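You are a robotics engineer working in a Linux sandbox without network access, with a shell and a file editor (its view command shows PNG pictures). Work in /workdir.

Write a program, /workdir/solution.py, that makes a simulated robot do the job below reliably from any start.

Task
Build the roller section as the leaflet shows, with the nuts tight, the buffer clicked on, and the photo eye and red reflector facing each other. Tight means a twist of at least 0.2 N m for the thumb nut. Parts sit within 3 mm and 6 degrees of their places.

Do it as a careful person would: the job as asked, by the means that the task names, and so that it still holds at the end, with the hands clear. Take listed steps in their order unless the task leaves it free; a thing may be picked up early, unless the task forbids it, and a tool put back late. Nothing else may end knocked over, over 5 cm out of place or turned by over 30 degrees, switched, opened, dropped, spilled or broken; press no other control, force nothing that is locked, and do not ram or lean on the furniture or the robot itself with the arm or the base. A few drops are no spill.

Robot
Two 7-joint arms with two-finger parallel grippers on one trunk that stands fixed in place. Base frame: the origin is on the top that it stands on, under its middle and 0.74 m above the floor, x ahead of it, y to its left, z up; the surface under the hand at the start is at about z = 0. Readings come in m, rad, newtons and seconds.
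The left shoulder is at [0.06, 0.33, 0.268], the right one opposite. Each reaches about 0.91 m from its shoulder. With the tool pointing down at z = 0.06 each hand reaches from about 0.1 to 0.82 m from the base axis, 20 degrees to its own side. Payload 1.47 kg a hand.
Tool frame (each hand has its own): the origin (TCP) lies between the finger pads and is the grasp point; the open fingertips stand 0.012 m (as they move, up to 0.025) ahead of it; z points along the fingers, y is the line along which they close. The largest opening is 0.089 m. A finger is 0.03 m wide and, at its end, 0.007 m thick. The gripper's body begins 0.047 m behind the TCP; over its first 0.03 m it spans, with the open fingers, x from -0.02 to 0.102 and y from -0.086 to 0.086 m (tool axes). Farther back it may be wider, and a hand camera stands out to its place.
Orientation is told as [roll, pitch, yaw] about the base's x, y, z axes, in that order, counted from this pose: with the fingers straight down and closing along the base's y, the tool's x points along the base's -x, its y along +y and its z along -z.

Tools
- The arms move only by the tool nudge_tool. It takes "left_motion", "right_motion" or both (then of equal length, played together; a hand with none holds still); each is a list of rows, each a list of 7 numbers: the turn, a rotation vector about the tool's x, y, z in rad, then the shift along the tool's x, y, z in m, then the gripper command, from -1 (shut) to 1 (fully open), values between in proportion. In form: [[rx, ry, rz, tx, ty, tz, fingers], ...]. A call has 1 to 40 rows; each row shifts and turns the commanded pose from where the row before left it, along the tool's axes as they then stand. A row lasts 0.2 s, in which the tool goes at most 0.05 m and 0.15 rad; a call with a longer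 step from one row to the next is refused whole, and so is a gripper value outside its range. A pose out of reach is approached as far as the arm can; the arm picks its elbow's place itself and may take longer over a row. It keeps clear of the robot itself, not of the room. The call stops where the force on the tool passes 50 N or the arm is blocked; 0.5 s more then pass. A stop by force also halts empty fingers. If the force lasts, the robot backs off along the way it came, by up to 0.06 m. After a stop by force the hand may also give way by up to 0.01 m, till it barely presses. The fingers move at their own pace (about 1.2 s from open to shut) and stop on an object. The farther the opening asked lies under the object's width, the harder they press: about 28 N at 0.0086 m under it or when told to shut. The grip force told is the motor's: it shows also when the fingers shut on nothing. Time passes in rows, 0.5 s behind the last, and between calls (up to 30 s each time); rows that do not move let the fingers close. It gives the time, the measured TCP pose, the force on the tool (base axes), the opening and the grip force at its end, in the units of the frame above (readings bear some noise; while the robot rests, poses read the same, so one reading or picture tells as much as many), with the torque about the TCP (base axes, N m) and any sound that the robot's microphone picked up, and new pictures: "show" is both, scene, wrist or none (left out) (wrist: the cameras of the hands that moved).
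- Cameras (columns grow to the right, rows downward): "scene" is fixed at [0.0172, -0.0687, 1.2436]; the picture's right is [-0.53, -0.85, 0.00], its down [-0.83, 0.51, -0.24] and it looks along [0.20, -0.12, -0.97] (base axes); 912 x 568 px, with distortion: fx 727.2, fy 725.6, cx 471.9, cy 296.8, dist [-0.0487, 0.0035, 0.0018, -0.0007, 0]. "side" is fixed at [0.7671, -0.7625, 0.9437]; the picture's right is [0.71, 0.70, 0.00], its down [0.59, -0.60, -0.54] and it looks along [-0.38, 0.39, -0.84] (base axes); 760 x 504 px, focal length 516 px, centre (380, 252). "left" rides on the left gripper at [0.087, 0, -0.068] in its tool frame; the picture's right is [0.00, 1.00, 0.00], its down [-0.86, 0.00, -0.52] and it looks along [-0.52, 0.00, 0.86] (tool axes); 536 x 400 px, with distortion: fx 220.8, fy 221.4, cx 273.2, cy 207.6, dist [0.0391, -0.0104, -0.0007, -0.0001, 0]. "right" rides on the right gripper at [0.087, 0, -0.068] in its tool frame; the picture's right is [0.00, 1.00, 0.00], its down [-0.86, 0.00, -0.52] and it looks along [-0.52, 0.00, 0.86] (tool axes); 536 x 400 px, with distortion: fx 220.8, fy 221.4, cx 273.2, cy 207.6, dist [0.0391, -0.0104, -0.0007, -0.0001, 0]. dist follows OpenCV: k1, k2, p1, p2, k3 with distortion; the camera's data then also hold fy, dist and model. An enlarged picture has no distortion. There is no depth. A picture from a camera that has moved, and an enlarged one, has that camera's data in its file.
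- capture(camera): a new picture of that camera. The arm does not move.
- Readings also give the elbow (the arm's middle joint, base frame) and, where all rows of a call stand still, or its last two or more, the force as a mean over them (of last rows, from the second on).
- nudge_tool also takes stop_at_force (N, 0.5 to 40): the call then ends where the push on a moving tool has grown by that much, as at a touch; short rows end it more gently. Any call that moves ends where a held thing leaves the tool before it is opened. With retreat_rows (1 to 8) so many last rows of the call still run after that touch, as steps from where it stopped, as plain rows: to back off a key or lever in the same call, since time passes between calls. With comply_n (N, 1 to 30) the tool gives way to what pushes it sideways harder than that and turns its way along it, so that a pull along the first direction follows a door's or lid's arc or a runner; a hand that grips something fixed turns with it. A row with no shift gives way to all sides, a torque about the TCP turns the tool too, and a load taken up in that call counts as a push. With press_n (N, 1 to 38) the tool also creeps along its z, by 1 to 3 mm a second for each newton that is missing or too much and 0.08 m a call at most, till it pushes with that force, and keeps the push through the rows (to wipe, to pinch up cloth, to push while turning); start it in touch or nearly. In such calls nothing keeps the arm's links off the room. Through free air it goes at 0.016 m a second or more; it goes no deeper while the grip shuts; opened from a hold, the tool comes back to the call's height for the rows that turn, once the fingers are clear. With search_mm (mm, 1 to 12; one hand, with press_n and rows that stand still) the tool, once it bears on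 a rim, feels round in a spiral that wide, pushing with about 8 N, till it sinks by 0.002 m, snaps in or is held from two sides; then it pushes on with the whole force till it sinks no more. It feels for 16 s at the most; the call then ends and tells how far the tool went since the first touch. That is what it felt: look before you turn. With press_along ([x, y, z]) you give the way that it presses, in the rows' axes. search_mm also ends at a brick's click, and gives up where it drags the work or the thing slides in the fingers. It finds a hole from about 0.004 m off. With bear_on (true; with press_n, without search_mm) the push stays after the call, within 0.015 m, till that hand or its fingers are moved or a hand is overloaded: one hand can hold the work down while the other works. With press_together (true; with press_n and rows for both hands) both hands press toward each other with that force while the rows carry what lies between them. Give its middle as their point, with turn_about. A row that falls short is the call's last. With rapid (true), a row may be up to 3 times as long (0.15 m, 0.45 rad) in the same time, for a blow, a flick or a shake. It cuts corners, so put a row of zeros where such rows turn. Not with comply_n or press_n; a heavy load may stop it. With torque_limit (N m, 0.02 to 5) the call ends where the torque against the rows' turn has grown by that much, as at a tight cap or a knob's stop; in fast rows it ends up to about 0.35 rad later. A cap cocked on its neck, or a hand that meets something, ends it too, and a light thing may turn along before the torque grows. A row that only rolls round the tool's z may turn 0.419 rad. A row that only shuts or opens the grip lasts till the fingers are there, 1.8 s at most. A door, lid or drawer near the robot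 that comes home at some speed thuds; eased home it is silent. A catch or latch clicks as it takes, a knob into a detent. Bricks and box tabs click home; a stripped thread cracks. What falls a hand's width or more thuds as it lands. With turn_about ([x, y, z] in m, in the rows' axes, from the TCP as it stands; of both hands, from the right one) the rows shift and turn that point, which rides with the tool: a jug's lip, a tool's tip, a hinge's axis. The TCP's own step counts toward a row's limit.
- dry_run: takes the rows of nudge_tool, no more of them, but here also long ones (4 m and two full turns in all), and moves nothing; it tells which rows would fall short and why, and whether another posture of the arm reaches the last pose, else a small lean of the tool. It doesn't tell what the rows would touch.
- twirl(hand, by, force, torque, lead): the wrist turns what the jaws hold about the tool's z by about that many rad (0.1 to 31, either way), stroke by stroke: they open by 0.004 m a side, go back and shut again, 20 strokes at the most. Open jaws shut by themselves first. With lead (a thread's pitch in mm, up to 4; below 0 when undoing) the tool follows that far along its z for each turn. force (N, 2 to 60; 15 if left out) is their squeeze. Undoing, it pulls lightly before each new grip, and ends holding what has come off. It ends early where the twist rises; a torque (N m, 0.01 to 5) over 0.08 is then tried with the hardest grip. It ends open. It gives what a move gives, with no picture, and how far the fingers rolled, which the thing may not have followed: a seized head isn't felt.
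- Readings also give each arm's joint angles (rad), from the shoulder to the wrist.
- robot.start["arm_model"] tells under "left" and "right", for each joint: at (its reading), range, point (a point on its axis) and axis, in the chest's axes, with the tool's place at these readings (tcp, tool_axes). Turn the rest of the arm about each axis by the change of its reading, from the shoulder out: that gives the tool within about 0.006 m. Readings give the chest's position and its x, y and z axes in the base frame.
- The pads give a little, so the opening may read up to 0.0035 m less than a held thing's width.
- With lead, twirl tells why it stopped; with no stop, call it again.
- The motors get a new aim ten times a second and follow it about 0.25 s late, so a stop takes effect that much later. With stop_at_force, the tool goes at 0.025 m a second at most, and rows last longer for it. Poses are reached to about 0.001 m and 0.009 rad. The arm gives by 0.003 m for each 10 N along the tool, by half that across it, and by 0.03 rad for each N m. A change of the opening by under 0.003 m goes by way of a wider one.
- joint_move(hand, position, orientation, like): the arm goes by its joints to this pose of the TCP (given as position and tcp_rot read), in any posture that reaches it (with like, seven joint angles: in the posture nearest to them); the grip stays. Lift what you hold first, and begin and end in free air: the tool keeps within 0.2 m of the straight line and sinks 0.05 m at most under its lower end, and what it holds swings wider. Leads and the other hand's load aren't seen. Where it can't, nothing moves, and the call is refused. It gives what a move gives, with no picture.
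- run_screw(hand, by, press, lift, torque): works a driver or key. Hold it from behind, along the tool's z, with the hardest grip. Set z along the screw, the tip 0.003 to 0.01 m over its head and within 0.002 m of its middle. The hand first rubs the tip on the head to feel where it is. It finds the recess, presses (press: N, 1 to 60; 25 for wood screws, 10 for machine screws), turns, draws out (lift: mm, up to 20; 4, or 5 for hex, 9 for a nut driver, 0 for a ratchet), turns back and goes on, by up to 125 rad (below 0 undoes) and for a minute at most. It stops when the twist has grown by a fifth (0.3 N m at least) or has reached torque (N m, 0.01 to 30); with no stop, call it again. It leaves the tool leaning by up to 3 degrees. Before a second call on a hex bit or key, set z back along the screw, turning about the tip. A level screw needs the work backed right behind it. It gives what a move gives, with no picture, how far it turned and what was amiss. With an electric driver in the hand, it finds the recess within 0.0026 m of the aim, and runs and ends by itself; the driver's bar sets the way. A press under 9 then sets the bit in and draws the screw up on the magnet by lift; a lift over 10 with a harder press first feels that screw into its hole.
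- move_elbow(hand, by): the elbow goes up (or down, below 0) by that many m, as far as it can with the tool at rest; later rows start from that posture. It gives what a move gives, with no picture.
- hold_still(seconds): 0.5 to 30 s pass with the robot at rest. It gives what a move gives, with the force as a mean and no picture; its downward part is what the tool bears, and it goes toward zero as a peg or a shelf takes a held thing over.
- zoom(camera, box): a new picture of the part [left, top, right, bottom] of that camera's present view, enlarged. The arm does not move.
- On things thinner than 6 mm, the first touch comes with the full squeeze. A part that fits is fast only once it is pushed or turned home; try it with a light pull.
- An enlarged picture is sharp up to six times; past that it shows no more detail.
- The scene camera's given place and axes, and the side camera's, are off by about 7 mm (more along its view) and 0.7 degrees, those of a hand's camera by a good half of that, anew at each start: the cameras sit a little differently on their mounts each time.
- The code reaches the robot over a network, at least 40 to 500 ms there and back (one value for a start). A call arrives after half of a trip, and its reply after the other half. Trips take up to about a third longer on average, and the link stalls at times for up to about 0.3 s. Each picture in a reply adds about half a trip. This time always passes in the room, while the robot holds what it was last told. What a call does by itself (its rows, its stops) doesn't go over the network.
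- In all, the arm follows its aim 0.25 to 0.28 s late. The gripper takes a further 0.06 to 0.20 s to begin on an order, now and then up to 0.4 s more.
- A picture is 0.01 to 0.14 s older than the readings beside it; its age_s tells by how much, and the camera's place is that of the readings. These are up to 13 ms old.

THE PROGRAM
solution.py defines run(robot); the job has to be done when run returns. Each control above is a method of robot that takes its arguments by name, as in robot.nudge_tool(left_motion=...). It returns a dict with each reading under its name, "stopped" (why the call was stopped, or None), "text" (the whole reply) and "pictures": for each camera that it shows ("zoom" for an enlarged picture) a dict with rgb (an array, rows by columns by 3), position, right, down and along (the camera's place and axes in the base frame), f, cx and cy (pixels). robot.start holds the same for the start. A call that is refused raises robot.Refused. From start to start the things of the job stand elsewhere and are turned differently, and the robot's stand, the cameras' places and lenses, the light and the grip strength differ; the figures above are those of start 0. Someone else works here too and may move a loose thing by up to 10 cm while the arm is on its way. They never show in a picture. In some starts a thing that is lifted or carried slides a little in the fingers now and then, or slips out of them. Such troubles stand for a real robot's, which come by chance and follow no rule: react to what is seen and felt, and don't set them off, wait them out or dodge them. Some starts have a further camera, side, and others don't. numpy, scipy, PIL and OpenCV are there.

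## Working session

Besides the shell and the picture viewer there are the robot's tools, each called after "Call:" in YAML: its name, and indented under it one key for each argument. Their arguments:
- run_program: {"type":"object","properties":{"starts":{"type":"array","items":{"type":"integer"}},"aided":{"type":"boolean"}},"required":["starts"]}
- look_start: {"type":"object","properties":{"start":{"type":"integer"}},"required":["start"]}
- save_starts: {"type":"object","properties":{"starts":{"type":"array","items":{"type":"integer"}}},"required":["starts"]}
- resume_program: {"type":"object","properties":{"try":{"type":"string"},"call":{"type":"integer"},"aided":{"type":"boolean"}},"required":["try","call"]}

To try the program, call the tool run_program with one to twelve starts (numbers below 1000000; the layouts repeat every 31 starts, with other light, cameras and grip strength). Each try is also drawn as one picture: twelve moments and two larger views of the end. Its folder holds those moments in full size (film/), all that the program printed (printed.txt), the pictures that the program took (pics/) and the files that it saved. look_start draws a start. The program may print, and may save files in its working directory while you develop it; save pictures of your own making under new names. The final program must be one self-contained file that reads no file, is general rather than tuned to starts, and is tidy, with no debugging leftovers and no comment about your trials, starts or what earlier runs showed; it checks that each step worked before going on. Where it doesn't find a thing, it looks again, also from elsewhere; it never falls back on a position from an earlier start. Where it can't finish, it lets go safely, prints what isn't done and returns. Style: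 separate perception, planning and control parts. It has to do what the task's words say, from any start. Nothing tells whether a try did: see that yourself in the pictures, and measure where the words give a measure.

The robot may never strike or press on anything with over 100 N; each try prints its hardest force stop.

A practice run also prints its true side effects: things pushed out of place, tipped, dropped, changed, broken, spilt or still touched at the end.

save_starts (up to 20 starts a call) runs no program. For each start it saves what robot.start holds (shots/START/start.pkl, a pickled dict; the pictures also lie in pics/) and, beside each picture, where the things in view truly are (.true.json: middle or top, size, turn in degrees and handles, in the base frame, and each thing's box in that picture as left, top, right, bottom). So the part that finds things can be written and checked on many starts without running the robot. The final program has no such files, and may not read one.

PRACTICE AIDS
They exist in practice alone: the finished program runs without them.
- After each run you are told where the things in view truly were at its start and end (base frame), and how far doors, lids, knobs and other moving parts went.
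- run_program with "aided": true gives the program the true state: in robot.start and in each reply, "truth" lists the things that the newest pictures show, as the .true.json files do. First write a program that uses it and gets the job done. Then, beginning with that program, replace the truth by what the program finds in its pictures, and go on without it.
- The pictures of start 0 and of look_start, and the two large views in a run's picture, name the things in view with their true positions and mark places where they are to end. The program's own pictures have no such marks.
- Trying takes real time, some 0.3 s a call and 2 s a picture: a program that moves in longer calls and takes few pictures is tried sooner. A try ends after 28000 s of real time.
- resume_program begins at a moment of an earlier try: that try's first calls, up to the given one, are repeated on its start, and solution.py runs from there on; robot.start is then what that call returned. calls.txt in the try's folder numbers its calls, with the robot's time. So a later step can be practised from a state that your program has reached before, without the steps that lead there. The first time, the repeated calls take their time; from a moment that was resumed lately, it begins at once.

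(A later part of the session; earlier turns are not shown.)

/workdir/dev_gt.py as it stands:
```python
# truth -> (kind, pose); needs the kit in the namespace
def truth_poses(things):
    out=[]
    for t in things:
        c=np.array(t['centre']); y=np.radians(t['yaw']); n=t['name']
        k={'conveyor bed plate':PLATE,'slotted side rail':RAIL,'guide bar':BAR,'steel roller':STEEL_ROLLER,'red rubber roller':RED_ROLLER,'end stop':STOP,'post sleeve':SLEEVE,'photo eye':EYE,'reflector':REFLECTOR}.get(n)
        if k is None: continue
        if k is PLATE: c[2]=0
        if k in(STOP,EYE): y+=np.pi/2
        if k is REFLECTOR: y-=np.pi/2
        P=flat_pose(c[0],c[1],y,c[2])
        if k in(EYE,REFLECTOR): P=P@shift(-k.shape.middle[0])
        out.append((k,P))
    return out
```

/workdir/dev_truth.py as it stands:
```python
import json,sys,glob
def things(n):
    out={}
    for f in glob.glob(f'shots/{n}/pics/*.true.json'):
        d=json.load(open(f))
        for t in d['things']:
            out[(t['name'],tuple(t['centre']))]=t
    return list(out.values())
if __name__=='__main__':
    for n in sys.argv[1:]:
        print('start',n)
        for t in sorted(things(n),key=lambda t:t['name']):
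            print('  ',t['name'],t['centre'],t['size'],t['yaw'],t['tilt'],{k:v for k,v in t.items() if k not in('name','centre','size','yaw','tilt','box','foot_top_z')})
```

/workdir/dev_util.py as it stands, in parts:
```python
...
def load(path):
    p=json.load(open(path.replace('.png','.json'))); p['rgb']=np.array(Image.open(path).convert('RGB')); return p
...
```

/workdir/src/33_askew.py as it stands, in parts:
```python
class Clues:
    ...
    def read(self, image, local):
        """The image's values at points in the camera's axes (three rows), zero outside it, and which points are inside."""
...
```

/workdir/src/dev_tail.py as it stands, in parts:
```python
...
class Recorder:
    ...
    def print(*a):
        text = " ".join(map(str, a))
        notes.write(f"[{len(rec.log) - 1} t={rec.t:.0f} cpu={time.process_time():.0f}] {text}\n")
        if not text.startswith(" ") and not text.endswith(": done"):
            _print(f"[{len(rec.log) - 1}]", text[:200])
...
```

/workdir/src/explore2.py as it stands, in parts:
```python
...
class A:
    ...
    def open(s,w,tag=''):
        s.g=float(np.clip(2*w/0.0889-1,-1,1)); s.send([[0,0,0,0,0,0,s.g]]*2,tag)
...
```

Call:
run_program:
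  starts: [29,30,0,1]
  aided: true

```text
start 29: the program ran to its end; ended at 1057 s after 391 calls; force stops 0; side effects: none; picture: runs/020_start29/film.png
truly, at the start (base frame, m): conveyor bed plate middle [0.443, -0.208, 0.046], turned -91.0 degrees; slotted side rail middle [0.278, -0.438, 0.018], turned 2.0 degrees; guide bar middle [0.36, -0.541, 0.009], turned 0.0 degrees; slotted side rail middle [0.288, -0.496, 0.018], turned -178.0 degrees; guide bar middle [0.262, -0.675, 0.009], turned 163.0 degrees; steel roller middle [0.329, 0.129, 0.022], turned -100.0 degrees; steel roller middle [0.42, 0.112, 0.022], turned -100.0 degrees; steel roller middle [0.464, 0.267, 0.016], turned 168.0 degrees; red rubber roller middle [0.466, 0.104, 0.022], turned -100.0 degrees; steel roller middle [0.374, 0.12, 0.022], turned -100.0 degrees; red rubber roller middle [0.512, 0.095, 0.022], turned -100.0 degrees; end stop middle [0.164, 0.182, 0.031], turned -109.0 degrees; post sleeve middle [0.264, -0.257, 0.028], turned 173.0 degrees; post sleeve middle [0.281, -0.096, 0.028], turned 18.0 degrees; photo eye middle [0.172, -0.272, 0.011], turned -143.0 degrees; reflector middle [0.177, -0.04, 0.011], turned -105.0 degrees
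truly, at the end (base frame, m): conveyor bed plate middle [0.443, -0.208, 0.046], turned -91.0 degrees; slotted side rail middle [0.278, -0.438, 0.018], turned 2.0 degrees; guide bar middle [0.512, -0.193, 0.055], turned 89.0 degrees; slotted side rail middle [0.513, -0.192, 0.028], turned -91.0 degrees; guide bar middle [0.262, -0.675, 0.009], turned 163.0 degrees; steel roller middle [0.329, 0.129, 0.022], turned -100.0 degrees; steel roller middle [0.42, 0.112, 0.022], turned -100.0 degrees; steel roller middle [0.464, 0.267, 0.016], turned 168.0 degrees; red rubber roller middle [0.466, 0.104, 0.022], turned -100.0 degrees; steel roller middle [0.374, 0.12, 0.022], turned -100.0 degrees; red rubber roller middle [0.512, 0.095, 0.022], turned -100.0 degrees; end stop middle [0.441, -0.375, 0.041], turned -91.0 degrees; post sleeve middle [0.264, -0.257, 0.028], turned 173.0 degrees; post sleeve middle [0.281, -0.096, 0.028], turned 18.0 degrees; photo eye middle [0.172, -0.272, 0.011], turned -143.0 degrees; reflector middle [0.177, -0.04, 0.011], turned -105.0 degrees
[39] stock lacking: [] weak: []
[103] TEST FLIP done
[289] buffer: the buffer does not go into its place
[295] end stop: the buffer does not click onto it, so it is turned over
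[391] end; done 5 t 1057 cpu 130 MB 309

start 30: the program ran to its end; ended at 977 s after 377 calls; force stops 0; side effects: none; picture: runs/020_start30/film.png
truly, at the start (base frame, m): conveyor bed plate middle [0.411, -0.134, 0.046], turned 89.0 degrees; slotted side rail middle [0.352, -0.342, 0.018], turned 1.0 degrees; guide bar middle [0.315, -0.582, 0.009], turned 21.0 degrees; slotted side rail middle [0.304, -0.409, 0.018], turned 5.0 degrees; guide bar middle [0.239, -0.475, 0.009], turned -3.0 degrees; steel roller middle [0.245, 0.2, 0.022], turned -90.0 degrees; steel roller middle [0.338, 0.2, 0.022], turned -90.0 degrees; steel roller middle [0.477, 0.2, 0.022], turned -90.0 degrees; red rubber roller middle [0.34, 0.084, 0.016], turned 2.0 degrees; steel roller middle [0.291, 0.2, 0.022], turned -90.0 degrees; red rubber roller middle [0.319, 0.41, 0.016], turned -1.0 degrees; end stop middle [0.244, 0.311, 0.031], turned -87.0 degrees; post sleeve middle [0.261, -0.279, 0.028], turned 153.0 degrees; post sleeve middle [0.111, -0.208, 0.028], turned 144.0 degrees; photo eye middle [0.153, -0.26, 0.011], turned -170.0 degrees; reflector middle [0.207, 0.043, 0.011], turned -88.0 degrees
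truly, at the end (base frame, m): conveyor bed plate middle [0.411, -0.134, 0.046], turned 89.0 degrees; slotted side rail middle [0.352, -0.342, 0.018], turned 1.0 degrees; guide bar middle [0.342, -0.148, 0.055], turned 89.0 degrees; slotted side rail middle [0.341, -0.148, 0.028], turned 89.0 degrees; guide bar middle [0.239, -0.475, 0.009], turned -3.0 degrees; steel roller middle [0.245, 0.2, 0.022], turned -90.0 degrees; steel roller middle [0.338, 0.2, 0.022], turned -90.0 degrees; steel roller middle [0.477, 0.2, 0.022], turned -90.0 degrees; red rubber roller middle [0.34, 0.084, 0.016], turned 2.0 degrees; steel roller middle [0.291, 0.2, 0.022], turned -90.0 degrees; red rubber roller middle [0.319, 0.41, 0.016], turned -1.0 degrees; end stop middle [0.414, 0.033, 0.041], turned -91.0 degrees; post sleeve middle [0.261, -0.279, 0.028], turned 153.0 degrees; post sleeve middle [0.111, -0.208, 0.028], turned 144.0 degrees; photo eye middle [0.153, -0.26, 0.011], turned -170.0 degrees; reflector middle [0.207, 0.043, 0.011], turned -88.0 degrees
[39] stock lacking: [] weak: []
[93] thumb nut 1: the fingers did not close on the thumb nut
[278] buffer: the buffer does not go into its place
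[284] end stop: the buffer does not click onto it, so it is turned over
[377] end; done 5 t 977 cpu 127 MB 317

start 0: the program ran to its end; ended at 992 s after 394 calls; force stops 0; side effects: none; picture: runs/020_start0/film.png
truly, at the start (base frame, m): conveyor bed plate middle [0.433, -0.232, 0.046], turned -91.0 degrees; slotted side rail middle [0.397, -0.451, 0.018], turned -4.0 degrees; guide bar middle [0.387, -0.69, 0.009], turned -174.0 degrees; slotted side rail middle [0.355, -0.508, 0.018], turned -1.0 degrees; guide bar middle [0.255, -0.559, 0.009], turned -5.0 degrees; steel roller middle [0.245, 0.1, 0.022], turned -90.0 degrees; steel roller middle [0.192, -0.03, 0.016], turned 11.0 degrees; steel roller middle [0.477, 0.1, 0.022], turned -90.0 degrees; red rubber roller middle [0.384, 0.1, 0.022], turned -90.0 degrees; steel roller middle [0.291, 0.1, 0.022], turned -90.0 degrees; red rubber roller middle [0.476, 0.288, 0.016], turned 127.0 degrees; end stop middle [0.339, 0.222, 0.031], turned -79.0 degrees; post sleeve middle [0.28, -0.175, 0.028], turned 162.0 degrees; post sleeve middle [0.221, -0.255, 0.028], turned -124.0 degrees; photo eye middle [0.091, -0.143, 0.011], turned -177.0 degrees; reflector middle [0.282, -0.24, 0.011], turned 117.0 degrees
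truly, at the end (base frame, m): conveyor bed plate middle [0.433, -0.232, 0.046], turned -91.0 degrees; slotted side rail middle [0.397, -0.451, 0.018], turned -4.0 degrees; guide bar middle [0.387, -0.69, 0.009], turned -174.0 degrees; slotted side rail middle [0.504, -0.217, 0.028], turned 89.0 degrees; guide bar middle [0.504, -0.217, 0.055], turned 89.0 degrees; steel roller middle [0.245, 0.1, 0.022], turned -90.0 degrees; steel roller middle [0.192, -0.03, 0.016], turned 11.0 degrees; steel roller middle [0.477, 0.1, 0.022], turned -90.0 degrees; red rubber roller middle [0.384, 0.1, 0.022], turned -90.0 degrees; steel roller middle [0.291, 0.1, 0.022], turned -90.0 degrees; red rubber roller middle [0.476, 0.288, 0.016], turned 127.0 degrees; end stop middle [0.43, -0.399, 0.041], turned 89.0 degrees; post sleeve middle [0.28, -0.175, 0.028], turned 162.0 degrees; post sleeve middle [0.221, -0.255, 0.028], turned -124.0 degrees; photo eye middle [0.091, -0.143, 0.011], turned -177.0 degrees; reflector middle [0.282, -0.24, 0.011], turned 117.0 degrees
[41] stock lacking: [] weak: []
[107] TEST FLIP done
[297] buffer: the buffer does not go into its place
[303] end stop: the buffer does not click onto it, so it is turned over
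[394] end; done 5 t 992 cpu 133 MB 318

start 1: the program ran to its end; ended at 1040 s after 418 calls; force stops 0; side effects: none; picture: runs/020_start1/film.png
truly, at the start (base frame, m): conveyor bed plate middle [0.426, -0.009, 0.046], turned -93.0 degrees; slotted side rail middle [0.28, -0.251, 0.018], turned -1.0 degrees; guide bar middle [0.261, -0.426, 0.009], turned -2.0 degrees; slotted side rail middle [0.472, -0.32, 0.018], turned 170.0 degrees; guide bar middle [0.359, -0.385, 0.009], turned 0.0 degrees; steel roller middle [0.254, 0.311, 0.022], turned -95.0 degrees; steel roller middle [0.159, 0.466, 0.016], turned 85.0 degrees; steel roller middle [0.485, 0.292, 0.022], turned -95.0 degrees; red rubber roller middle [0.443, 0.434, 0.016], turned 173.0 degrees; steel roller middle [0.073, 0.156, 0.016], turned -90.0 degrees; red rubber roller middle [0.439, 0.296, 0.022], turned -95.0 degrees; end stop middle [0.253, 0.461, 0.031], turned -57.0 degrees; post sleeve middle [0.247, -0.211, 0.028], turned -105.0 degrees; post sleeve middle [0.26, -0.144, 0.028], turned 53.0 degrees; photo eye middle [0.206, -0.163, 0.011], turned 83.0 degrees; reflector middle [0.19, 0.081, 0.011], turned 63.0 degrees
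truly, at the end (base frame, m): conveyor bed plate middle [0.425, -0.009, 0.046], turned -92.0 degrees; slotted side rail middle [0.28, -0.251, 0.018], turned -1.0 degrees; guide bar middle [0.261, -0.426, 0.009], turned -2.0 degrees; slotted side rail middle [0.495, 0.004, 0.028], turned -92.0 degrees; guide bar middle [0.495, 0.006, 0.055], turned 88.0 degrees; steel roller middle [0.254, 0.311, 0.022], turned -95.0 degrees; steel roller middle [0.159, 0.466, 0.016], turned 85.0 degrees; steel roller middle [0.485, 0.292, 0.022], turned -95.0 degrees; red rubber roller middle [0.443, 0.434, 0.016], turned 173.0 degrees; steel roller middle [0.073, 0.156, 0.016], turned -90.0 degrees; red rubber roller middle [0.439, 0.296, 0.022], turned -95.0 degrees; end stop middle [0.418, -0.174, 0.041], turned -92.0 degrees; post sleeve middle [0.247, -0.211, 0.028], turned -105.0 degrees; post sleeve middle [0.26, -0.144, 0.028], turned 53.0 degrees; photo eye middle [0.206, -0.163, 0.011], turned 83.0 degrees; reflector middle [0.19, 0.081, 0.011], turned 63.0 degrees
[41] stock lacking: [] weak: []
[133] TEST FLIP done
[320] buffer: the buffer does not go into its place
[326] end stop: the buffer does not click onto it, so it is turned over
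[418] end; done 5 t 1040 cpu 138 MB 315
```

```bash
cd /workdir; tail -1 /tmp/watch.txt; for s in 29 30 0 1; do echo "== $s"; grep -v "  plate\|  near\| env" runs/020_start$s/notes.txt | sed 's/ cpu=[0-9]*//; s/np.float64//g' | cut -c1-150 | awk 'NR>2' | grep -v "in hand buffer\|verify" | head -60; done | head -190
```

```text
07:55:31 avail 3698 load 0.03
== 29
[51 t=144]   in hand side rail 0.63 -0.4 -0.7 -0.1
[55 t=160]   seat side rail 52.2 12.3 aside 1.8 [ 0.8 -0.6] 
[56 t=161]   seat side rail -0.2 -0.2 aside 1.8 [-0.1 -0.3] 
[59 t=166] side rail 1: done
[69 t=184]  picked guide bar right final cost 0.2 lean 0 at [ 0.359 -0.541  0.009] width 16.0
[71 t=188]   in hand guide bar 0.96 -3.8 -0.4 0.4
[76 t=202]   seat guide bar 14.9 -0.4 aside 2.1 [-1.8 -1.1] 
[79 t=206] guide bar 1: done
[87 t=227]  picked thumb nut right handover cost 2.1 lean 0 at [0.231 0.084 0.008] width 26.8
[89 t=232]   in hand thumb nut 0.95 3.3 -4.4 0.1
[103 t=271] TEST FLIP done
[117 t=303]   found thumb nut [(0.86, False, [598.0, 379.0, 8.0], [-0.0, 0.0, -1.0]), (0.99, False, [598.0, 379.0, 8.0], [0.0, -0.0, -1.0])]
[127 t=329]  picked thumb nut left handover cost 0.3 lean 0 at [0.598 0.379 0.008] width 16.2
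[129 t=333]   in hand thumb nut 0.83 2.0 -3.9 0.1
[159 t=408]   found thumb nut [(0.94, False, [259.0, -560.0, 8.0], [0.0, -0.0, 1.0]), (0.9, False, [259.0, -560.0, 8.0], [0.0, -0.0, 1.0])]
[169 t=432]  picked thumb nut right final cost 0.1 lean 0 at [ 0.259 -0.56   0.008] width 26.0
[171 t=437]   in hand thumb nut 0.89 2.8 -2.7 0.6
[179 t=458]   seat thumb nut 3.5 -1.1 aside 0.6 [-0.3  0.3] 
[191 t=536]   twirl 18.5  -2.9
[192 t=598]   twirl 15.708  -4.6
[193 t=633]   twirl 4.294 the twist at the wrist rose to the torque asked for -5.2
[194 t=635] thumb nut 1: done
[206 t=650]  picked end stop right handover cost 4.7 lean 0 at [0.163 0.183 0.031] width 14.1
[208 t=655]   in hand end stop 0.83 -1.0 -0.1 -0.2
[234 t=719]   found end stop [(0.93, False, [220.0, 59.0, 31.0], [-0.0, 0.0, 1.0]), (0.85, False, [220.0, 59.0, 31.0], [-0.0, -0.0, 1.0])]
[244 t=749]  picked end stop right final cost 0.1 lean 0 at [0.22  0.058 0.031] width 14.0
[246 t=753]   in hand end stop 0.98 -0.3 -0.3 -0.2
[250 t=760]   seat end stop 0.0 0.0 aside 0.9 [ 0.6 -0.4] 
[253 t=763] end stop: done
[262 t=781]  picked buffer right final cost 0.6 lean 0 at [0.282 0.293 0.01 ] width 24.8
[269 t=794]   relaxed [-9.5  0.8 26.5] [ 0.07  0.34 -0.01]
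[269 t=794]   seat buffer -0.3 -0.3 aside 2.5 [ 2.5 -0. ] 
[279 t=808]   relaxed [-10.   -0.1  26.1] [ 0.04  0.31 -0.01]
[279 t=808]   seat buffer -0.5 -0.5 aside 1.3 [1.4 0.1] 
[287 t=820]   relaxed [-10.2   1.7  26.3] [ 0.04  0.33 -0.03]
[287 t=820]   seat buffer -0.6 -0.6 aside 3.8 [3.7 0. ] 
[289 t=823] buffer: the buffer does not go into its place
[295 t=840] end stop: the buffer does not click onto it, so it is turned over
[307 t=871]   found buffer [(0.84, False, [201.0, 120.0, 10.0], [0.0, 0.0, 1.0]), (0.83, False, [201.0, 120.0, 10.0], [0.0, 0.0, 1.0])]
[318 t=899]  picked end stop right handover cost 3.3 lean 0 at [ 0.441 -0.375  0.041] width 14.0
[320 t=903]   in hand end stop 0.87 -0.9 0.1 -0.6
[349 t=974]   found end stop [(0.88, False, [264.0, 19.0, 31.0], [-0.0, 0.0, 1.0]), (0.9, False, [263.0, 19.0, 31.0], [-0.0, -0.0, 1.0])]
[359 t=1003]  picked end stop right final cost 0.1 lean 0 at [0.263 0.019 0.031] width 14.0
[361 t=1008]   in hand end stop 0.99 -0.3 -0.3 -0.3
[366 t=1015]   seat end stop 0.0 0.0 aside 1.0 [ 0.1 -0.8] 
[369 t=1019] end stop: done
[379 t=1036]  picked buffer right final cost 0.0 lean 0 at [0.201 0.121 0.01 ] width 24.8
[387 t=1049]   seat buffer 0.1 0.1 aside 1.2 [1.2 0. ] snap
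[390 t=1052] buffer: done
[391 t=1057] end; done 5 t 1057 cpu 130 MB 309
== 30
[51 t=143]   in hand side rail 0.65 -0.8 -0.6 0.2
[56 t=160]   relaxed [-1.6  0.1  2.1] [ 0.48  0.13 -0.04]
[56 t=160]   seat side rail 51.8 -0.9 aside 3.3 [0.1 0.3] 
[59 t=165] side rail 1: done
[69 t=184]  picked guide bar right final cost 0.2 lean 0 at [ 0.315 -0.582  0.009] width 15.8
[71 t=187]   in hand guide bar 0.94 -3.4 -0.3 0.4
[76 t=195]   seat guide bar -0.1 -0.1 aside 1.6 [0.6 1. ] 
[83 t=206] guide bar 1: done
[93 t=239] thumb nut 1: the fingers did not close on the thumb nut
[110 t=280]   found thumb nut [(0.97, False, [223.0, -86.0, 8.0], [0.0, -0.0, 1.0]), (0.88, False, [223.0, -85.0, 8.0], [0.0, -0.0, 1.0])]
[120 t=314]  picked thumb nut right final cost 0.1 lean 0 at [ 0.223 -0.085  0.008] width 26.7
[122 t=317]   in hand thumb nut 0.93 3.0 -3.1 1.5
[129 t=326]   seat thumb nut -0.2 -0.2 aside 0.6 [-0.5  0.2] 
[140 t=404]   twirl 19.024  -3.9
[141 t=465]   twirl 15.708  -7.3
[142 t=498]   twirl 3.194 the twist at the wrist rose to the torque asked for -8.9
[143 t=500] thumb nut 1: done
[152 t=516]  picked end stop right handover cost 4.7 lean 0 at [0.243 0.311 0.031] width 14.0
[154 t=520]   in hand end stop 0.85 -1.4 0.5 -0.6
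[181 t=583]   found end stop [(0.97, False, [560.0, 341.0, 31.0], [0.0, 0.0, 1.0]), (0.9, False, [560.0, 341.0, 31.0], [-0.0, 0.0, 1.0])]
[190 t=602]  picked end stop left final cost 0.1 lean 0 at [0.56  0.341 0.031] width 13.9
[192 t=604]   in hand end stop 0.97 -0.5 -0.5 -0.2
[199 t=614]   seat end stop 0.0 0.0 aside 0.4 [-0.3  0.4] 
[202 t=618] end stop: done
[221 t=654]  picked buffer left detour cost 2.2 lean 15 at [0.157 0.216 0.01 ] width 24.8
[238 t=698]   found buffer [(0.83, False, [481.0, 359.0, 10.0], [-0.0, -0.0, 1.0]), (0.92, False, [481.0, 359.0, 10.0], [0.0, -0.0, 1.0])]
[249 t=720]  picked buffer left final cost 0.1 lean 0 at [0.482 0.359 0.01 ] width 24.8
[256 t=731]   relaxed [-7.6  8.  27.8] [ 0.29  0.11 -0.02]
[256 t=731]   seat buffer 1.4 1.4 aside 2.8 [2.2 1.7] 
[267 t=746]   relaxed [-8.9  6.9 25.9] [0.24 0.27 0.01]
[267 t=746]   seat buffer 1.2 1.2 aside 2.3 [1.7 1.5] 
[276 t=759]   relaxed [-8.8  7.9 26.9] [0.26 0.26 0.04]
[276 t=759]   seat buffer 1.2 1.2 aside 5.2 [5.1 1.3] 
[278 t=762] buffer: the buffer does not go into its place
[284 t=777] end stop: the buffer does not click onto it, so it is turned over
[296 t=803]   found buffer [(0.86, False, [479.0, 361.0, 10.0], [-0.0, -0.0, 1.0]), (0.91, False, [478.0, 360.0, 10.0], [0.0, -0.0, 1.0])]
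[305 t=822]  picked end stop left handover cost 3.4 lean 0 at [0.414 0.032 0.041] width 13.8
[307 t=825]   in hand end stop 0.9 -0.4 -0.7 -0.1
[336 t=895]   found end stop [(0.95, False, [239.0, -581.0, 31.0], [-0.0, -0.0, 1.0]), (0.69, False, [240.0, -581.0, 31.0], [-0.0, 0.0, 1.0])]
[346 t=918]  picked end stop right final cost 0.1 lean 0 at [ 0.239 -0.581  0.031] width 13.9
[348 t=923]   in hand end stop 0.96 -0.8 -0.0 -0.1
[353 t=930]   seat end stop 0.0 0.0 aside 0.5 [-0.6 -0. ] 
[356 t=934] end stop: done
[367 t=958]  picked buffer left final cost 0.1 lean 0 at [0.479 0.36  0.01 ] width 24.7
[373 t=967]   seat buffer 0.1 0.1 aside 0.9 [ 0.6 -0.6] snap
[376 t=970] buffer: done
[377 t=977] end; done 5 t 977 cpu 127 MB 317
== 0
[53 t=144]   in hand side rail 0.64 -0.1 -0.1 -0.2
[58 t=154]   seat side rail -0.2 -0.2 aside 0.8 [-0.6  0.3] 
[61 t=158] side rail 1: done
[71 t=176]  picked guide bar right final cost 0.2 lean 0 at [ 0.254 -0.558  0.009] width 16.0
[73 t=179]   in hand guide bar 0.95 -1.4 0.8 -0.3
[78 t=189]   seat guide bar 15.4 -0.3 aside 1.5 [-1.4 -0.3] 
[81 t=193] guide bar 1: done
[91 t=226]  picked thumb nut left handover cost 2.1 lean 0 at [ 0.277 -0.113  0.008] width 27.1
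[93 t=230]   in hand thumb nut 1.07 2.8 -4.3 -0.3
[107 t=268] TEST FLIP done
[119 t=294]   found thumb nut [(0.95, False, [360.0, -601.0, 8.0], [-0.0, 0.0, 1.0]), (0.99, False, [360.0, -601.0, 8.0], [0.0, -0.0, -1.0])]
[128 t=317]  picked thumb nut right handover cost 0.3 lean 0 at [ 0.36  -0.6    0.008] width 16.0
[130 t=322]   in hand thumb nut 0.88 2.0 -2.0 0.2
[157 t=386]   found thumb nut [(0.94, False, [580.0, 138.0, 8.0], [-0.0, -0.0, 1.0]), (0.96, False, [580.0, 138.0, 8.0], [0.0, 0.0, 1.0])]
[167 t=411]  picked thumb nut left final cost 0.0 lean 0 at [ 0.182 -0.098  0.008] width 24.8
[169 t=414]   in hand thumb nut 1.06 2.1 -3.6 0.7
[174 t=421]   seat thumb nut -0.2 -0.2 aside 0.2 [-0.2  0.1] 
[189 t=506]   twirl 19.199  -1.8
[190 t=567]   twirl 15.533  -3.5
[191 t=593]   twirl 2.583 the twist at the wrist rose to the torque asked for -3.7
[192 t=594] thumb nut 1: done
[202 t=613]  picked end stop left handover cost 3.4 lean 0 at [0.338 0.222 0.031] width 14.1
[204 t=616]   in hand end stop 0.86 0.3 -1.6 -0.0
[231 t=678]   found end stop [(0.97, False, [322.0, -583.0, 31.0], [0.0, 0.0, 1.0]), (0.85, False, [322.0, -583.0, 31.0], [0.0, -0.0, 1.0])]
[240 t=700]  picked end stop right final cost 0.0 lean 0 at [ 0.322 -0.583  0.031] width 14.1
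[242 t=702]   in hand end stop 1.02 -0.4 0.2 -0.2
[249 t=712]   seat end stop 0.1 0.1 aside 1.2 [ 1.1 -0.6] 
[252 t=716] end stop: done
[265 t=734]  picked buffer right final cost 2.2 lean 0 at [0.144 0.167 0.01 ] width 25.1
[273 t=748]   relaxed [-9.4  0.3 26.3] [ 0.03  0.36 -0.02]
[273 t=748]   seat buffer -0.1 -0.1 aside 0.9 [-0.9 -0.2] 
[283 t=761]   relaxed [-10.9   0.9  28. ] [ 0.06  0.37 -0.04]
[283 t=761]   seat buffer 0.0 0.0 aside 2.7 [ 2.7 -0.2] 
[295 t=777]   relaxed [-11.5   2.8  26.9] [ 0.11  0.38 -0.02]
[295 t=777]   seat buffer -0.4 -0.4 aside 1.4 [0.7 1.1] 
[297 t=780] buffer: the buffer does not go into its place
[303 t=794] end stop: the buffer does not click onto it, so it is turned over
[315 t=820]   found buffer [(0.88, False, [320.0, -581.0, 10.0], [0.0, 0.0, 1.0]), (0.79, False, [320.0, -581.0, 10.0], [0.0, -0.0, 1.0])]
[325 t=845]  picked end stop right handover cost 3.3 lean 0 at [ 0.431 -0.398  0.041] width 14.0
[327 t=849]   in hand end stop 0.93 -0.9 0.4 -0.3
[353 t=912]   found end stop [(0.86, False, [141.0, 80.0, 31.0], [0.0, -0.0, 1.0]), (0.74, False, [141.0, 79.0, 31.0], [0.0, 0.0, 1.0])]
[363 t=945]  picked end stop right final cost 0.0 lean 0 at [0.14  0.079 0.031] width 13.9
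[365 t=950]   in hand end stop 1.01 -0.5 -0.0 -0.2
[369 t=956]   seat end stop -0.6 -0.6 aside 1.2 [-0.6  1. ] 
[372 t=959] end stop: done
[381 t=972]  picked buffer right final cost 0.0 lean 0 at [ 0.32  -0.581  0.01 ] width 24.7
[390 t=984]   seat buffer 0.0 0.0 aside 1.1 [0.2 1.1] snap
[393 t=988] buffer: done
[394 t=992] end; done 5 t 992 cpu 133 MB 318
== 1
[54 t=150]   in hand side rail 0.62 -0.3 -0.2 0.1
[60 t=157]   in hand side rail 0.64 -0.3 -0.1 -0.1
[67 t=166]   in hand side rail 0.64 -0.3 -0.2 -0.0
[74 t=185]   relaxed [ 1.7  3.4 -6.3] [ 0.09 -0.01  0.05]
[74 t=185]   seat side rail 51.7 13.2 aside 1.6 [-0.2 -1.2] 
[75 t=186]   seat side rail 1.5 1.5 aside 1.2 [-0.2 -0.8] 
[78 t=190] side rail 1: done
[90 t=211]  picked guide bar right final cost 0.1 lean 0 at [ 0.359 -0.386  0.009] width 16.2
[92 t=215]   in hand guide bar 0.99 -4.9 0.4 0.5
[100 t=225]   in hand guide bar 0.99 -4.7 0.3 0.4
[104 t=231]   seat guide bar -0.1 -0.1 aside 1.5 [ 0.6 -1.3] 
[107 t=235] guide bar 1: done
[116 t=259]  picked thumb nut right handover cost 2.1 lean 0 at [0.273 0.121 0.008] width 27.1
[118 t=263]   in hand thumb nut 0.94 3.4 -3.9 -0.1
[133 t=302] TEST FLIP done
[145 t=327]   found thumb nut [(0.88, False, [541.0, 562.0, 8.0], [-0.0, -0.0, 1.0]), (0.89, False, [542.0, 563.0, 8.0], [0.0, 0.0, -1.0])]
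[155 t=353]  picked thumb nut left handover cost 0.3 lean 0 at [0.542 0.563 0.008] width 14.8
[157 t=357]   in hand thumb nut 0.72 2.5 -2.4 -0.4
[184 t=420]   found thumb nut [(1.0, False, [239.0, 161.0, 8.0], [-0.0, -0.0, 1.0]), (1.0, False, [239.0, 162.0, 8.0], [-0.0, -0.0, 1.0])]
[195 t=453]  picked thumb nut left final cost 0.2 lean 0 at [ 0.257 -0.075  0.008] width 26.8
[197 t=456]   in hand thumb nut 0.85 3.7 -2.5 1.7
[202 t=468]   seat thumb nut 2.8 -1.3 aside 1.3 [-1.2  0.6] 
[214 t=546]   twirl 18.85  -1.6
[215 t=608]   twirl 15.708  -3.7
[216 t=643]   twirl 3.857 the twist at the wrist rose to the torque asked for -5.3
[217 t=645] thumb nut 1: done
[226 t=659]  picked end stop left handover cost 3.9 lean 0 at [0.254 0.461 0.031] width 14.0
[228 t=663]   in hand end stop 0.9 -0.1 -0.3 -0.4
[257 t=731]   found end stop [(0.93, False, [259.0, -558.0, 31.0], [0.0, -0.0, 1.0]), (0.95, False, [259.0, -558.0, 31.0], [0.0, -0.0, 1.0])]
[267 t=750]  picked end stop right final cost 0.1 lean 0 at [ 0.259 -0.558  0.031] width 14.0
[269 t=754]   in hand end stop 0.99 -0.2 0.3 -0.2
[273 t=760]   seat end stop -0.1 -0.1 aside 0.7 [ 0.3 -0.4] 
[276 t=763] end stop: done
[287 t=786]  picked buffer left final cost 0.4 lean 0 at [0.649 0.297 0.01 ] width 24.9
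[296 t=803]   relaxed [-6.5  5.8 26.4] [0.29 0.34 0.05]
[296 t=803]   seat buffer 0.1 0.1 aside 3.7 [2.5 2.7] 
[306 t=816]   relaxed [-6.7 10.1 27.3] [ 0.35  0.29 -0.02]
[306 t=816]   seat buffer -0.1 -0.1 aside 3.0 [1.5 2.6] 
[318 t=832]   relaxed [-7.8  8.7 28.3] [0.33 0.16 0.01]
[318 t=832]   seat buffer -0.3 -0.3 aside 3.8 [2.9 2.5] 
```

```bash
cd /workdir; ./tr 019_start24 512 516 | cut -c1-170; ./tr 020_start29 266 271 | cut -c1-170; ./tr 020_start30 53 58 | cut -c1-190; ./tr 020_start1 72 77 | cut -c1-190; ./tr 020_start30 84 96 | cut -c1-170
```

```text
512 nudge l 4r d[0.0 0.1 20.6] g0 stop_at_force=8 -> t1742 [438.5 178.2 88.7] [-0.004 0.002 3.138] F[-0.2 1.0 0.8] T[0.01 0.05 0.01] o24.6 STOP stopped in row 4 (left han
513 nudge l 8r d[0.0 0.0 0.0] g0 press_n=28 -> t1744 [439.5 177.0 88.5] [-0.007 0.002 3.138] F[-12.2 3.9 30.8] T[0.23 0.45 0.04] o24.6
    # seat buffer -0.3 -0.3 aside 1.4 [-1.2  0.7]
514 nudge l 2r d[-0.0 0.0 2.7] g0 stop_at_force=8 -> t1745 [440.8 177.4 88.2] [-0.005 0.007 3.136] F[-10.4 4.7 30.9] T[0.19 0.41 -0.02] o24.6
    # seat buffer -0.6 -0.6 aside 0.5 [0.2 0.3] snap
515 nudge l 2r d[0.0 0.0 0.0] g40  -> t1748 [442.0 177.6 88.4] [-0.005 0.008 3.136] F[0.0 0.0 0.2] T[-0.04 -0.04 -0.02] o40.3
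516 nudge l 6r d[-1.8 -1.0 -81.6] g40  -> t1750 [435.8 176.6 154.8] [-0.001 -0.002 3.137] F[0.5 0.7 -0.7] T[-0.03 0.02 0.01] o40.3
266 nudge r 4r d[-1.8 1.9 65.8] g0  -> t788 [438.8 -374.7 105.9] [0.002 -0.002 3.133] F[0.2 -0.7 0.0] T[0.02 -0.02 -0.02] o24.8
267 nudge r 4r d[0.0 -0.0 20.8] g0 stop_at_force=8 -> t790 [439.7 -374.8 87.8] [0.002 -0.002 3.133] F[-0.9 0.1 0.4] T[0.02 -0.04 -0.01] o24.8 STOP stopped in row 4 (right
268 nudge r 8r d[0.0 0.0 0.0] g0 press_n=28 -> t793 [440.7 -374.8 87.7] [0.002 -0.002 3.133] F[-11.8 1.1 27.2] T[0.03 0.28 0.01] o24.8
269 nudge r 5r d[0.0 0.0 0.0] g0 comply_n=1.5 -> t794 [441.5 -374.9 87.8] [0.002 0.000 3.133] F[-9.5 0.8 26.5] T[0.07 0.34 -0.01] o24.8
    # relaxed [-9.5  0.8 26.5] [ 0.07  0.34 -0.01]
    # seat buffer -0.3 -0.3 aside 2.5 [ 2.5 -0. ]
270 nudge r 6r d[-1.3 0.5 -82.2] g0  -> t796 [439.0 -374.8 158.0] [0.002 -0.002 3.133] F[-0.1 -0.1 -0.4] T[0.00 0.00 0.01] o24.8
271 nudge r 3r d[1.1 0.5 -12.0] g0  -> t798 [439.3 -376.3 169.1] [0.002 -0.002 3.133] F[-0.3 0.1 -0.5] T[0.01 0.02 -0.02] o24.8
53 nudge r 5r d[-1.1 -2.0 134.3] g0  -> t146 [341.3 -150.1 116.4] [0.002 0.005 -1.587] F[0.7 -0.4 -0.8] T[0.00 -0.01 0.00] o16.1
54 nudge r 9r d[-0.3 -0.1 76.3] g0 stop_at_force=8 -> t148 [341.8 -149.1 94.9] [0.002 0.005 -1.588] F[-0.5 0.5 1.3] T[-0.21 0.02 -0.05] o16.1 STOP stopped in row 4 (right hand): the force on
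55 nudge r 2r d[0.0 0.0 0.0] g0 press_n=8 search_mm=4.0 -> t158 [341.4 -151.1 42.4] [0.004 0.092 -1.583] F[-2.8 -1.1 2.5] T[0.01 0.09 0.00] o16.1
56 nudge r 5r d[0.0 0.0 0.0] g0 comply_n=1.5 -> t160 [341.2 -151.4 42.2] [0.007 0.110 -1.581] F[-1.6 0.1 2.1] T[0.48 0.13 -0.04] o16.1
    # relaxed [-1.6  0.1  2.1] [ 0.48  0.13 -0.04]
    # seat side rail 51.8 -0.9 aside 3.3 [0.1 0.3]
57 nudge r 2r d[0.0 0.0 0.0] g32  -> t162 [341.1 -151.5 42.2] [0.005 0.110 -1.581] F[-0.2 0.0 0.5] T[0.00 0.00 0.00] o31.4
58 nudge r 9r d[25.4 1.4 -206.3] g32  -> t165 [340.1 -148.2 250.6] [0.012 0.117 -1.581] F[-0.1 0.2 0.5] T[0.02 -0.05 0.02] o31.4
72 nudge r 9r d[-0.3 0.2 76.5] g0 stop_at_force=8 -> t172 [497.8 2.9 92.7] [-0.005 0.006 -1.615] F[-0.4 0.6 0.1] T[-0.12 0.04 -0.18] o15.7 STOP stopped in row 4 (right hand): the force on th
73 nudge r 2r d[0.0 0.0 0.0] g0 press_n=8 search_mm=4.0 -> t183 [496.0 4.8 54.0] [0.002 -0.049 -1.616] F[3.7 3.0 -6.5] T[0.09 0.03 0.09] o15.7 STOP stopped in row 2 (right hand): it sank and
74 nudge r 5r d[0.0 0.0 0.0] g0 comply_n=1.5 -> t185 [496.0 4.8 54.2] [0.002 -0.049 -1.616] F[1.7 3.4 -6.3] T[0.09 -0.01 0.05] o15.7
    # relaxed [ 1.7  3.4 -6.3] [ 0.09 -0.01  0.05]
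    # seat side rail 51.7 13.2 aside 1.6 [-0.2 -1.2]
75 nudge r 3r d[0.8 -0.0 16.2] g0 stop_at_force=8 -> t186 [496.4 3.9 42.5] [0.005 -0.030 -1.620] F[-0.7 0.0 2.3] T[0.59 -0.02 0.05] o15.7
    # seat side rail 1.5 1.5 aside 1.2 [-0.2 -0.8]
76 nudge r 2r d[0.0 0.0 0.0] g32  -> t188 [495.7 4.0 40.2] [0.005 -0.051 -1.620] F[-0.6 -0.4 -0.3] T[0.02 0.00 0.02] o32.2
77 nudge r 9r d[-9.8 1.4 -209.6] g32  -> t190 [495.9 3.3 250.8] [0.005 -0.049 -1.620] F[0.2 0.6 -0.7] T[0.00 -0.01 0.01] o32.2
84 nudge r 24r d[545.2 605.9 -122.9] g32  -> t219 [104.2 -828.5 360.0] [-0.005 -0.002 1.658] F[-0.6 0.6 -0.4] T[0.00 0.03 0.00] o32.4
85 nudge l 36r d[-121.3 1402.5 188.7] g42  -> t227 [236.6 -179.1 167.1] [0.002 0.002 2.051] F[0.2 0.2 -0.2] T[-0.03 0.00 -0.02] o41.6
86 zoom l 
87 nudge l 4r d[-0.1 -0.7 73.7] g42  -> t230 [237.6 -176.7 94.5] [-0.003 0.002 2.049] F[0.1 -0.9 1.0] T[0.01 0.02 -0.01] o41.6
88 zoom l 
    # near thumb nut 0.94 [np.float64(1.0)] [-0.4  0.5]
89 nudge l 4r d[1.3 1.4 29.1] g42 stop_at_force=6 -> t232 [238.1 -179.3 66.1] [-0.003 0.002 2.051] F[0.2 0.6 -0.4] T[-0.02 -0.02 0.00] o41.6
90 nudge l 3r d[-1.2 0.6 0.7] g42  -> t233 [237.4 -178.8 65.2] [-0.003 0.002 2.049] F[0.7 0.1 -0.4] T[0.02 0.01 -0.02] o41.6
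91 nudge l 5r d[-0.5 0.3 31.8] g42 stop_at_force=6 -> t235 [236.0 -178.4 31.5] [0.000 -0.007 2.051] F[1.1 0.5 -0.2] T[0.00 -0.05 0.05] o41.6
92 nudge l 2r d[0.0 0.0 0.0] g0  -> t237 [236.0 -178.8 32.8] [0.000 -0.005 2.051] F[0.0 -0.8 0.1] T[0.00 0.00 0.01] o0.0
93 nudge l 2r d[0.0 0.0 0.0] g42  -> t239 [236.0 -178.7 32.8] [0.000 -0.005 2.051] F[0.8 0.1 0.4] T[0.01 -0.01 -0.01] o42.1
    # thumb nut 1: the fingers did not close on the thumb nut
94 nudge l 2r d[0.0 0.0 0.0] g42  -> t240 [236.0 -178.7 32.8] [0.000 -0.005 2.051] F[-0.3 -0.1 0.1] T[0.01 0.05 0.02] o42.1
95 nudge l 7r d[-0.0 -0.9 -137.2] g42  -> t242 [237.9 -176.2 169.5] [0.004 0.002 2.051] F[-0.5 -0.7 0.4] T[0.02 0.02 0.03] o42.1
96 nudge l 3r d[1.3 1.9 -0.5] g42  -> t244 [236.7 -179.1 170.4] [0.004 0.000 2.051] F[0.4 -0.5 -0.2] T[0.03 0.00 -0.01] o42.1
```

```bash
cd /workdir; cat > /tmp/t7.py <<'E'
from dev_load import *
import re
for run in sorted(glob.glob('runs/0[12][0789]_*')):
    try: log=pickle.load(open(run+'/log.pkl','rb')); txt=open(run+'/notes.txt').read()
    except Exception: continue
    for m in re.finditer(r'\[(\d+) .*seat buffer (.*snap)',txt):
        n=int(m[1]); out=[]
        for i in range(n-3,n+1):
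            name,kw,r=log[i]
            if name=='nudge_tool':
                h='left' if 'left_motion' in kw else 'right'
                out.append(f"{'press' if 'press_n' in kw else 'lower' if 'stop_at_force' in kw else 'move'} z={r[h+'_position'][2]*1000:.1f} Fz={r[h+'_ft_force'][2]} {r.get('heard') or ''}")
        print(run[5:],n,m[2],'|',' ; '.join(out[-3:]))
E
./py /tmp/t7.py; grep -h "seat buffer" runs/019_start2[4-8]/notes.txt runs/018*/notes.txt | grep -v snap
```

```text
018_start14 130 -0.1 -0.1 aside 1.3 [1.  0.7] snap | move z=108.1 Fz=0.3  ; move z=107.1 Fz=-0.1  ; lower z=89.5 Fz=3.5 snap
019_start24 514 -0.6 -0.6 aside 0.5 [0.2 0.3] snap | lower z=88.7 Fz=0.8  ; press z=88.5 Fz=30.8  ; lower z=88.2 Fz=30.9 snap
019_start25 424 0.2 0.2 aside 1.1 [0.6 0.8] snap | move z=105.9 Fz=-1.2  ; move z=107.3 Fz=-0.8  ; lower z=88.7 Fz=5.5 snap
019_start26 513 0.1 0.1 aside 1.7 [0.7 1.5] snap | move z=105.1 Fz=-0.5  ; move z=106.2 Fz=-0.1  ; lower z=88.0 Fz=4.8 snap
019_start27 479 -0.3 -0.3 aside 1.0 [0.8 0.6] snap | move z=107.1 Fz=-1.3  ; lower z=89.2 Fz=4.4 snap
019_start28 468 0.2 0.2 aside 1.9 [ 1.8 -0.4] snap | move z=105.6 Fz=-0.3  ; move z=107.9 Fz=-0.5  ; lower z=89.4 Fz=-0.1 snap
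020_start0 390 0.0 0.0 aside 1.1 [0.2 1.1] snap | move z=108.7 Fz=-0.3  ; move z=107.6 Fz=-0.4  ; lower z=90.4 Fz=4.3 snap
020_start1 414 0.1 0.1 aside 1.3 [ 0.9 -0.7] snap | move z=108.1 Fz=-0.8  ; lower z=91.5 Fz=5.5 snap
020_start29 387 0.1 0.1 aside 1.2 [1.2 0. ] snap | move z=107.9 Fz=-0.8  ; move z=107.8 Fz=-0.7  ; lower z=89.2 Fz=0.3 snap
020_start30 373 0.1 0.1 aside 0.9 [ 0.6 -0.6] snap | move z=106.5 Fz=-0.8  ; move z=105.2 Fz=-0.4  ; lower z=87.8 Fz=0.5 snap
[513 t=1744 cpu=170]   seat buffer -0.3 -0.3 aside 1.4 [-1.2  0.7] 
```

```bash
cd /workdir; ls; wc -l src/*; cat /tmp/watch.txt | tail -3
```

```text
backup
dev_edit.py
dev_fallen.py
dev_fit0.py
dev_gt.py
dev_load.py
dev_names.py
dev_plan.py
dev_plate.py
dev_show.py
dev_trace.py
dev_truth.py
dev_tt.py
dev_util.py
dev_watch.sh
mk
pics
py
runs
shots
solution.py
src
start0
tr
    19 src/00_header.py
   185 src/10_geometry.py
   191 src/20_kit.py
    52 src/25_robot.py
   260 src/30_camera.py
   376 src/32_find.py
   177 src/33_askew.py
   133 src/34_scene.py
   467 src/40_plan.py
   191 src/50_arm.py
   586 src/60_build.py
   140 src/dev_tail.py
    68 src/explore2.py
    36 src/explore_base.py
  2881 total
07:56:21 avail 3608 load 0.15
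07:56:31 avail 3622 load 0.12
07:56:41 avail 3622 load 0.10
```

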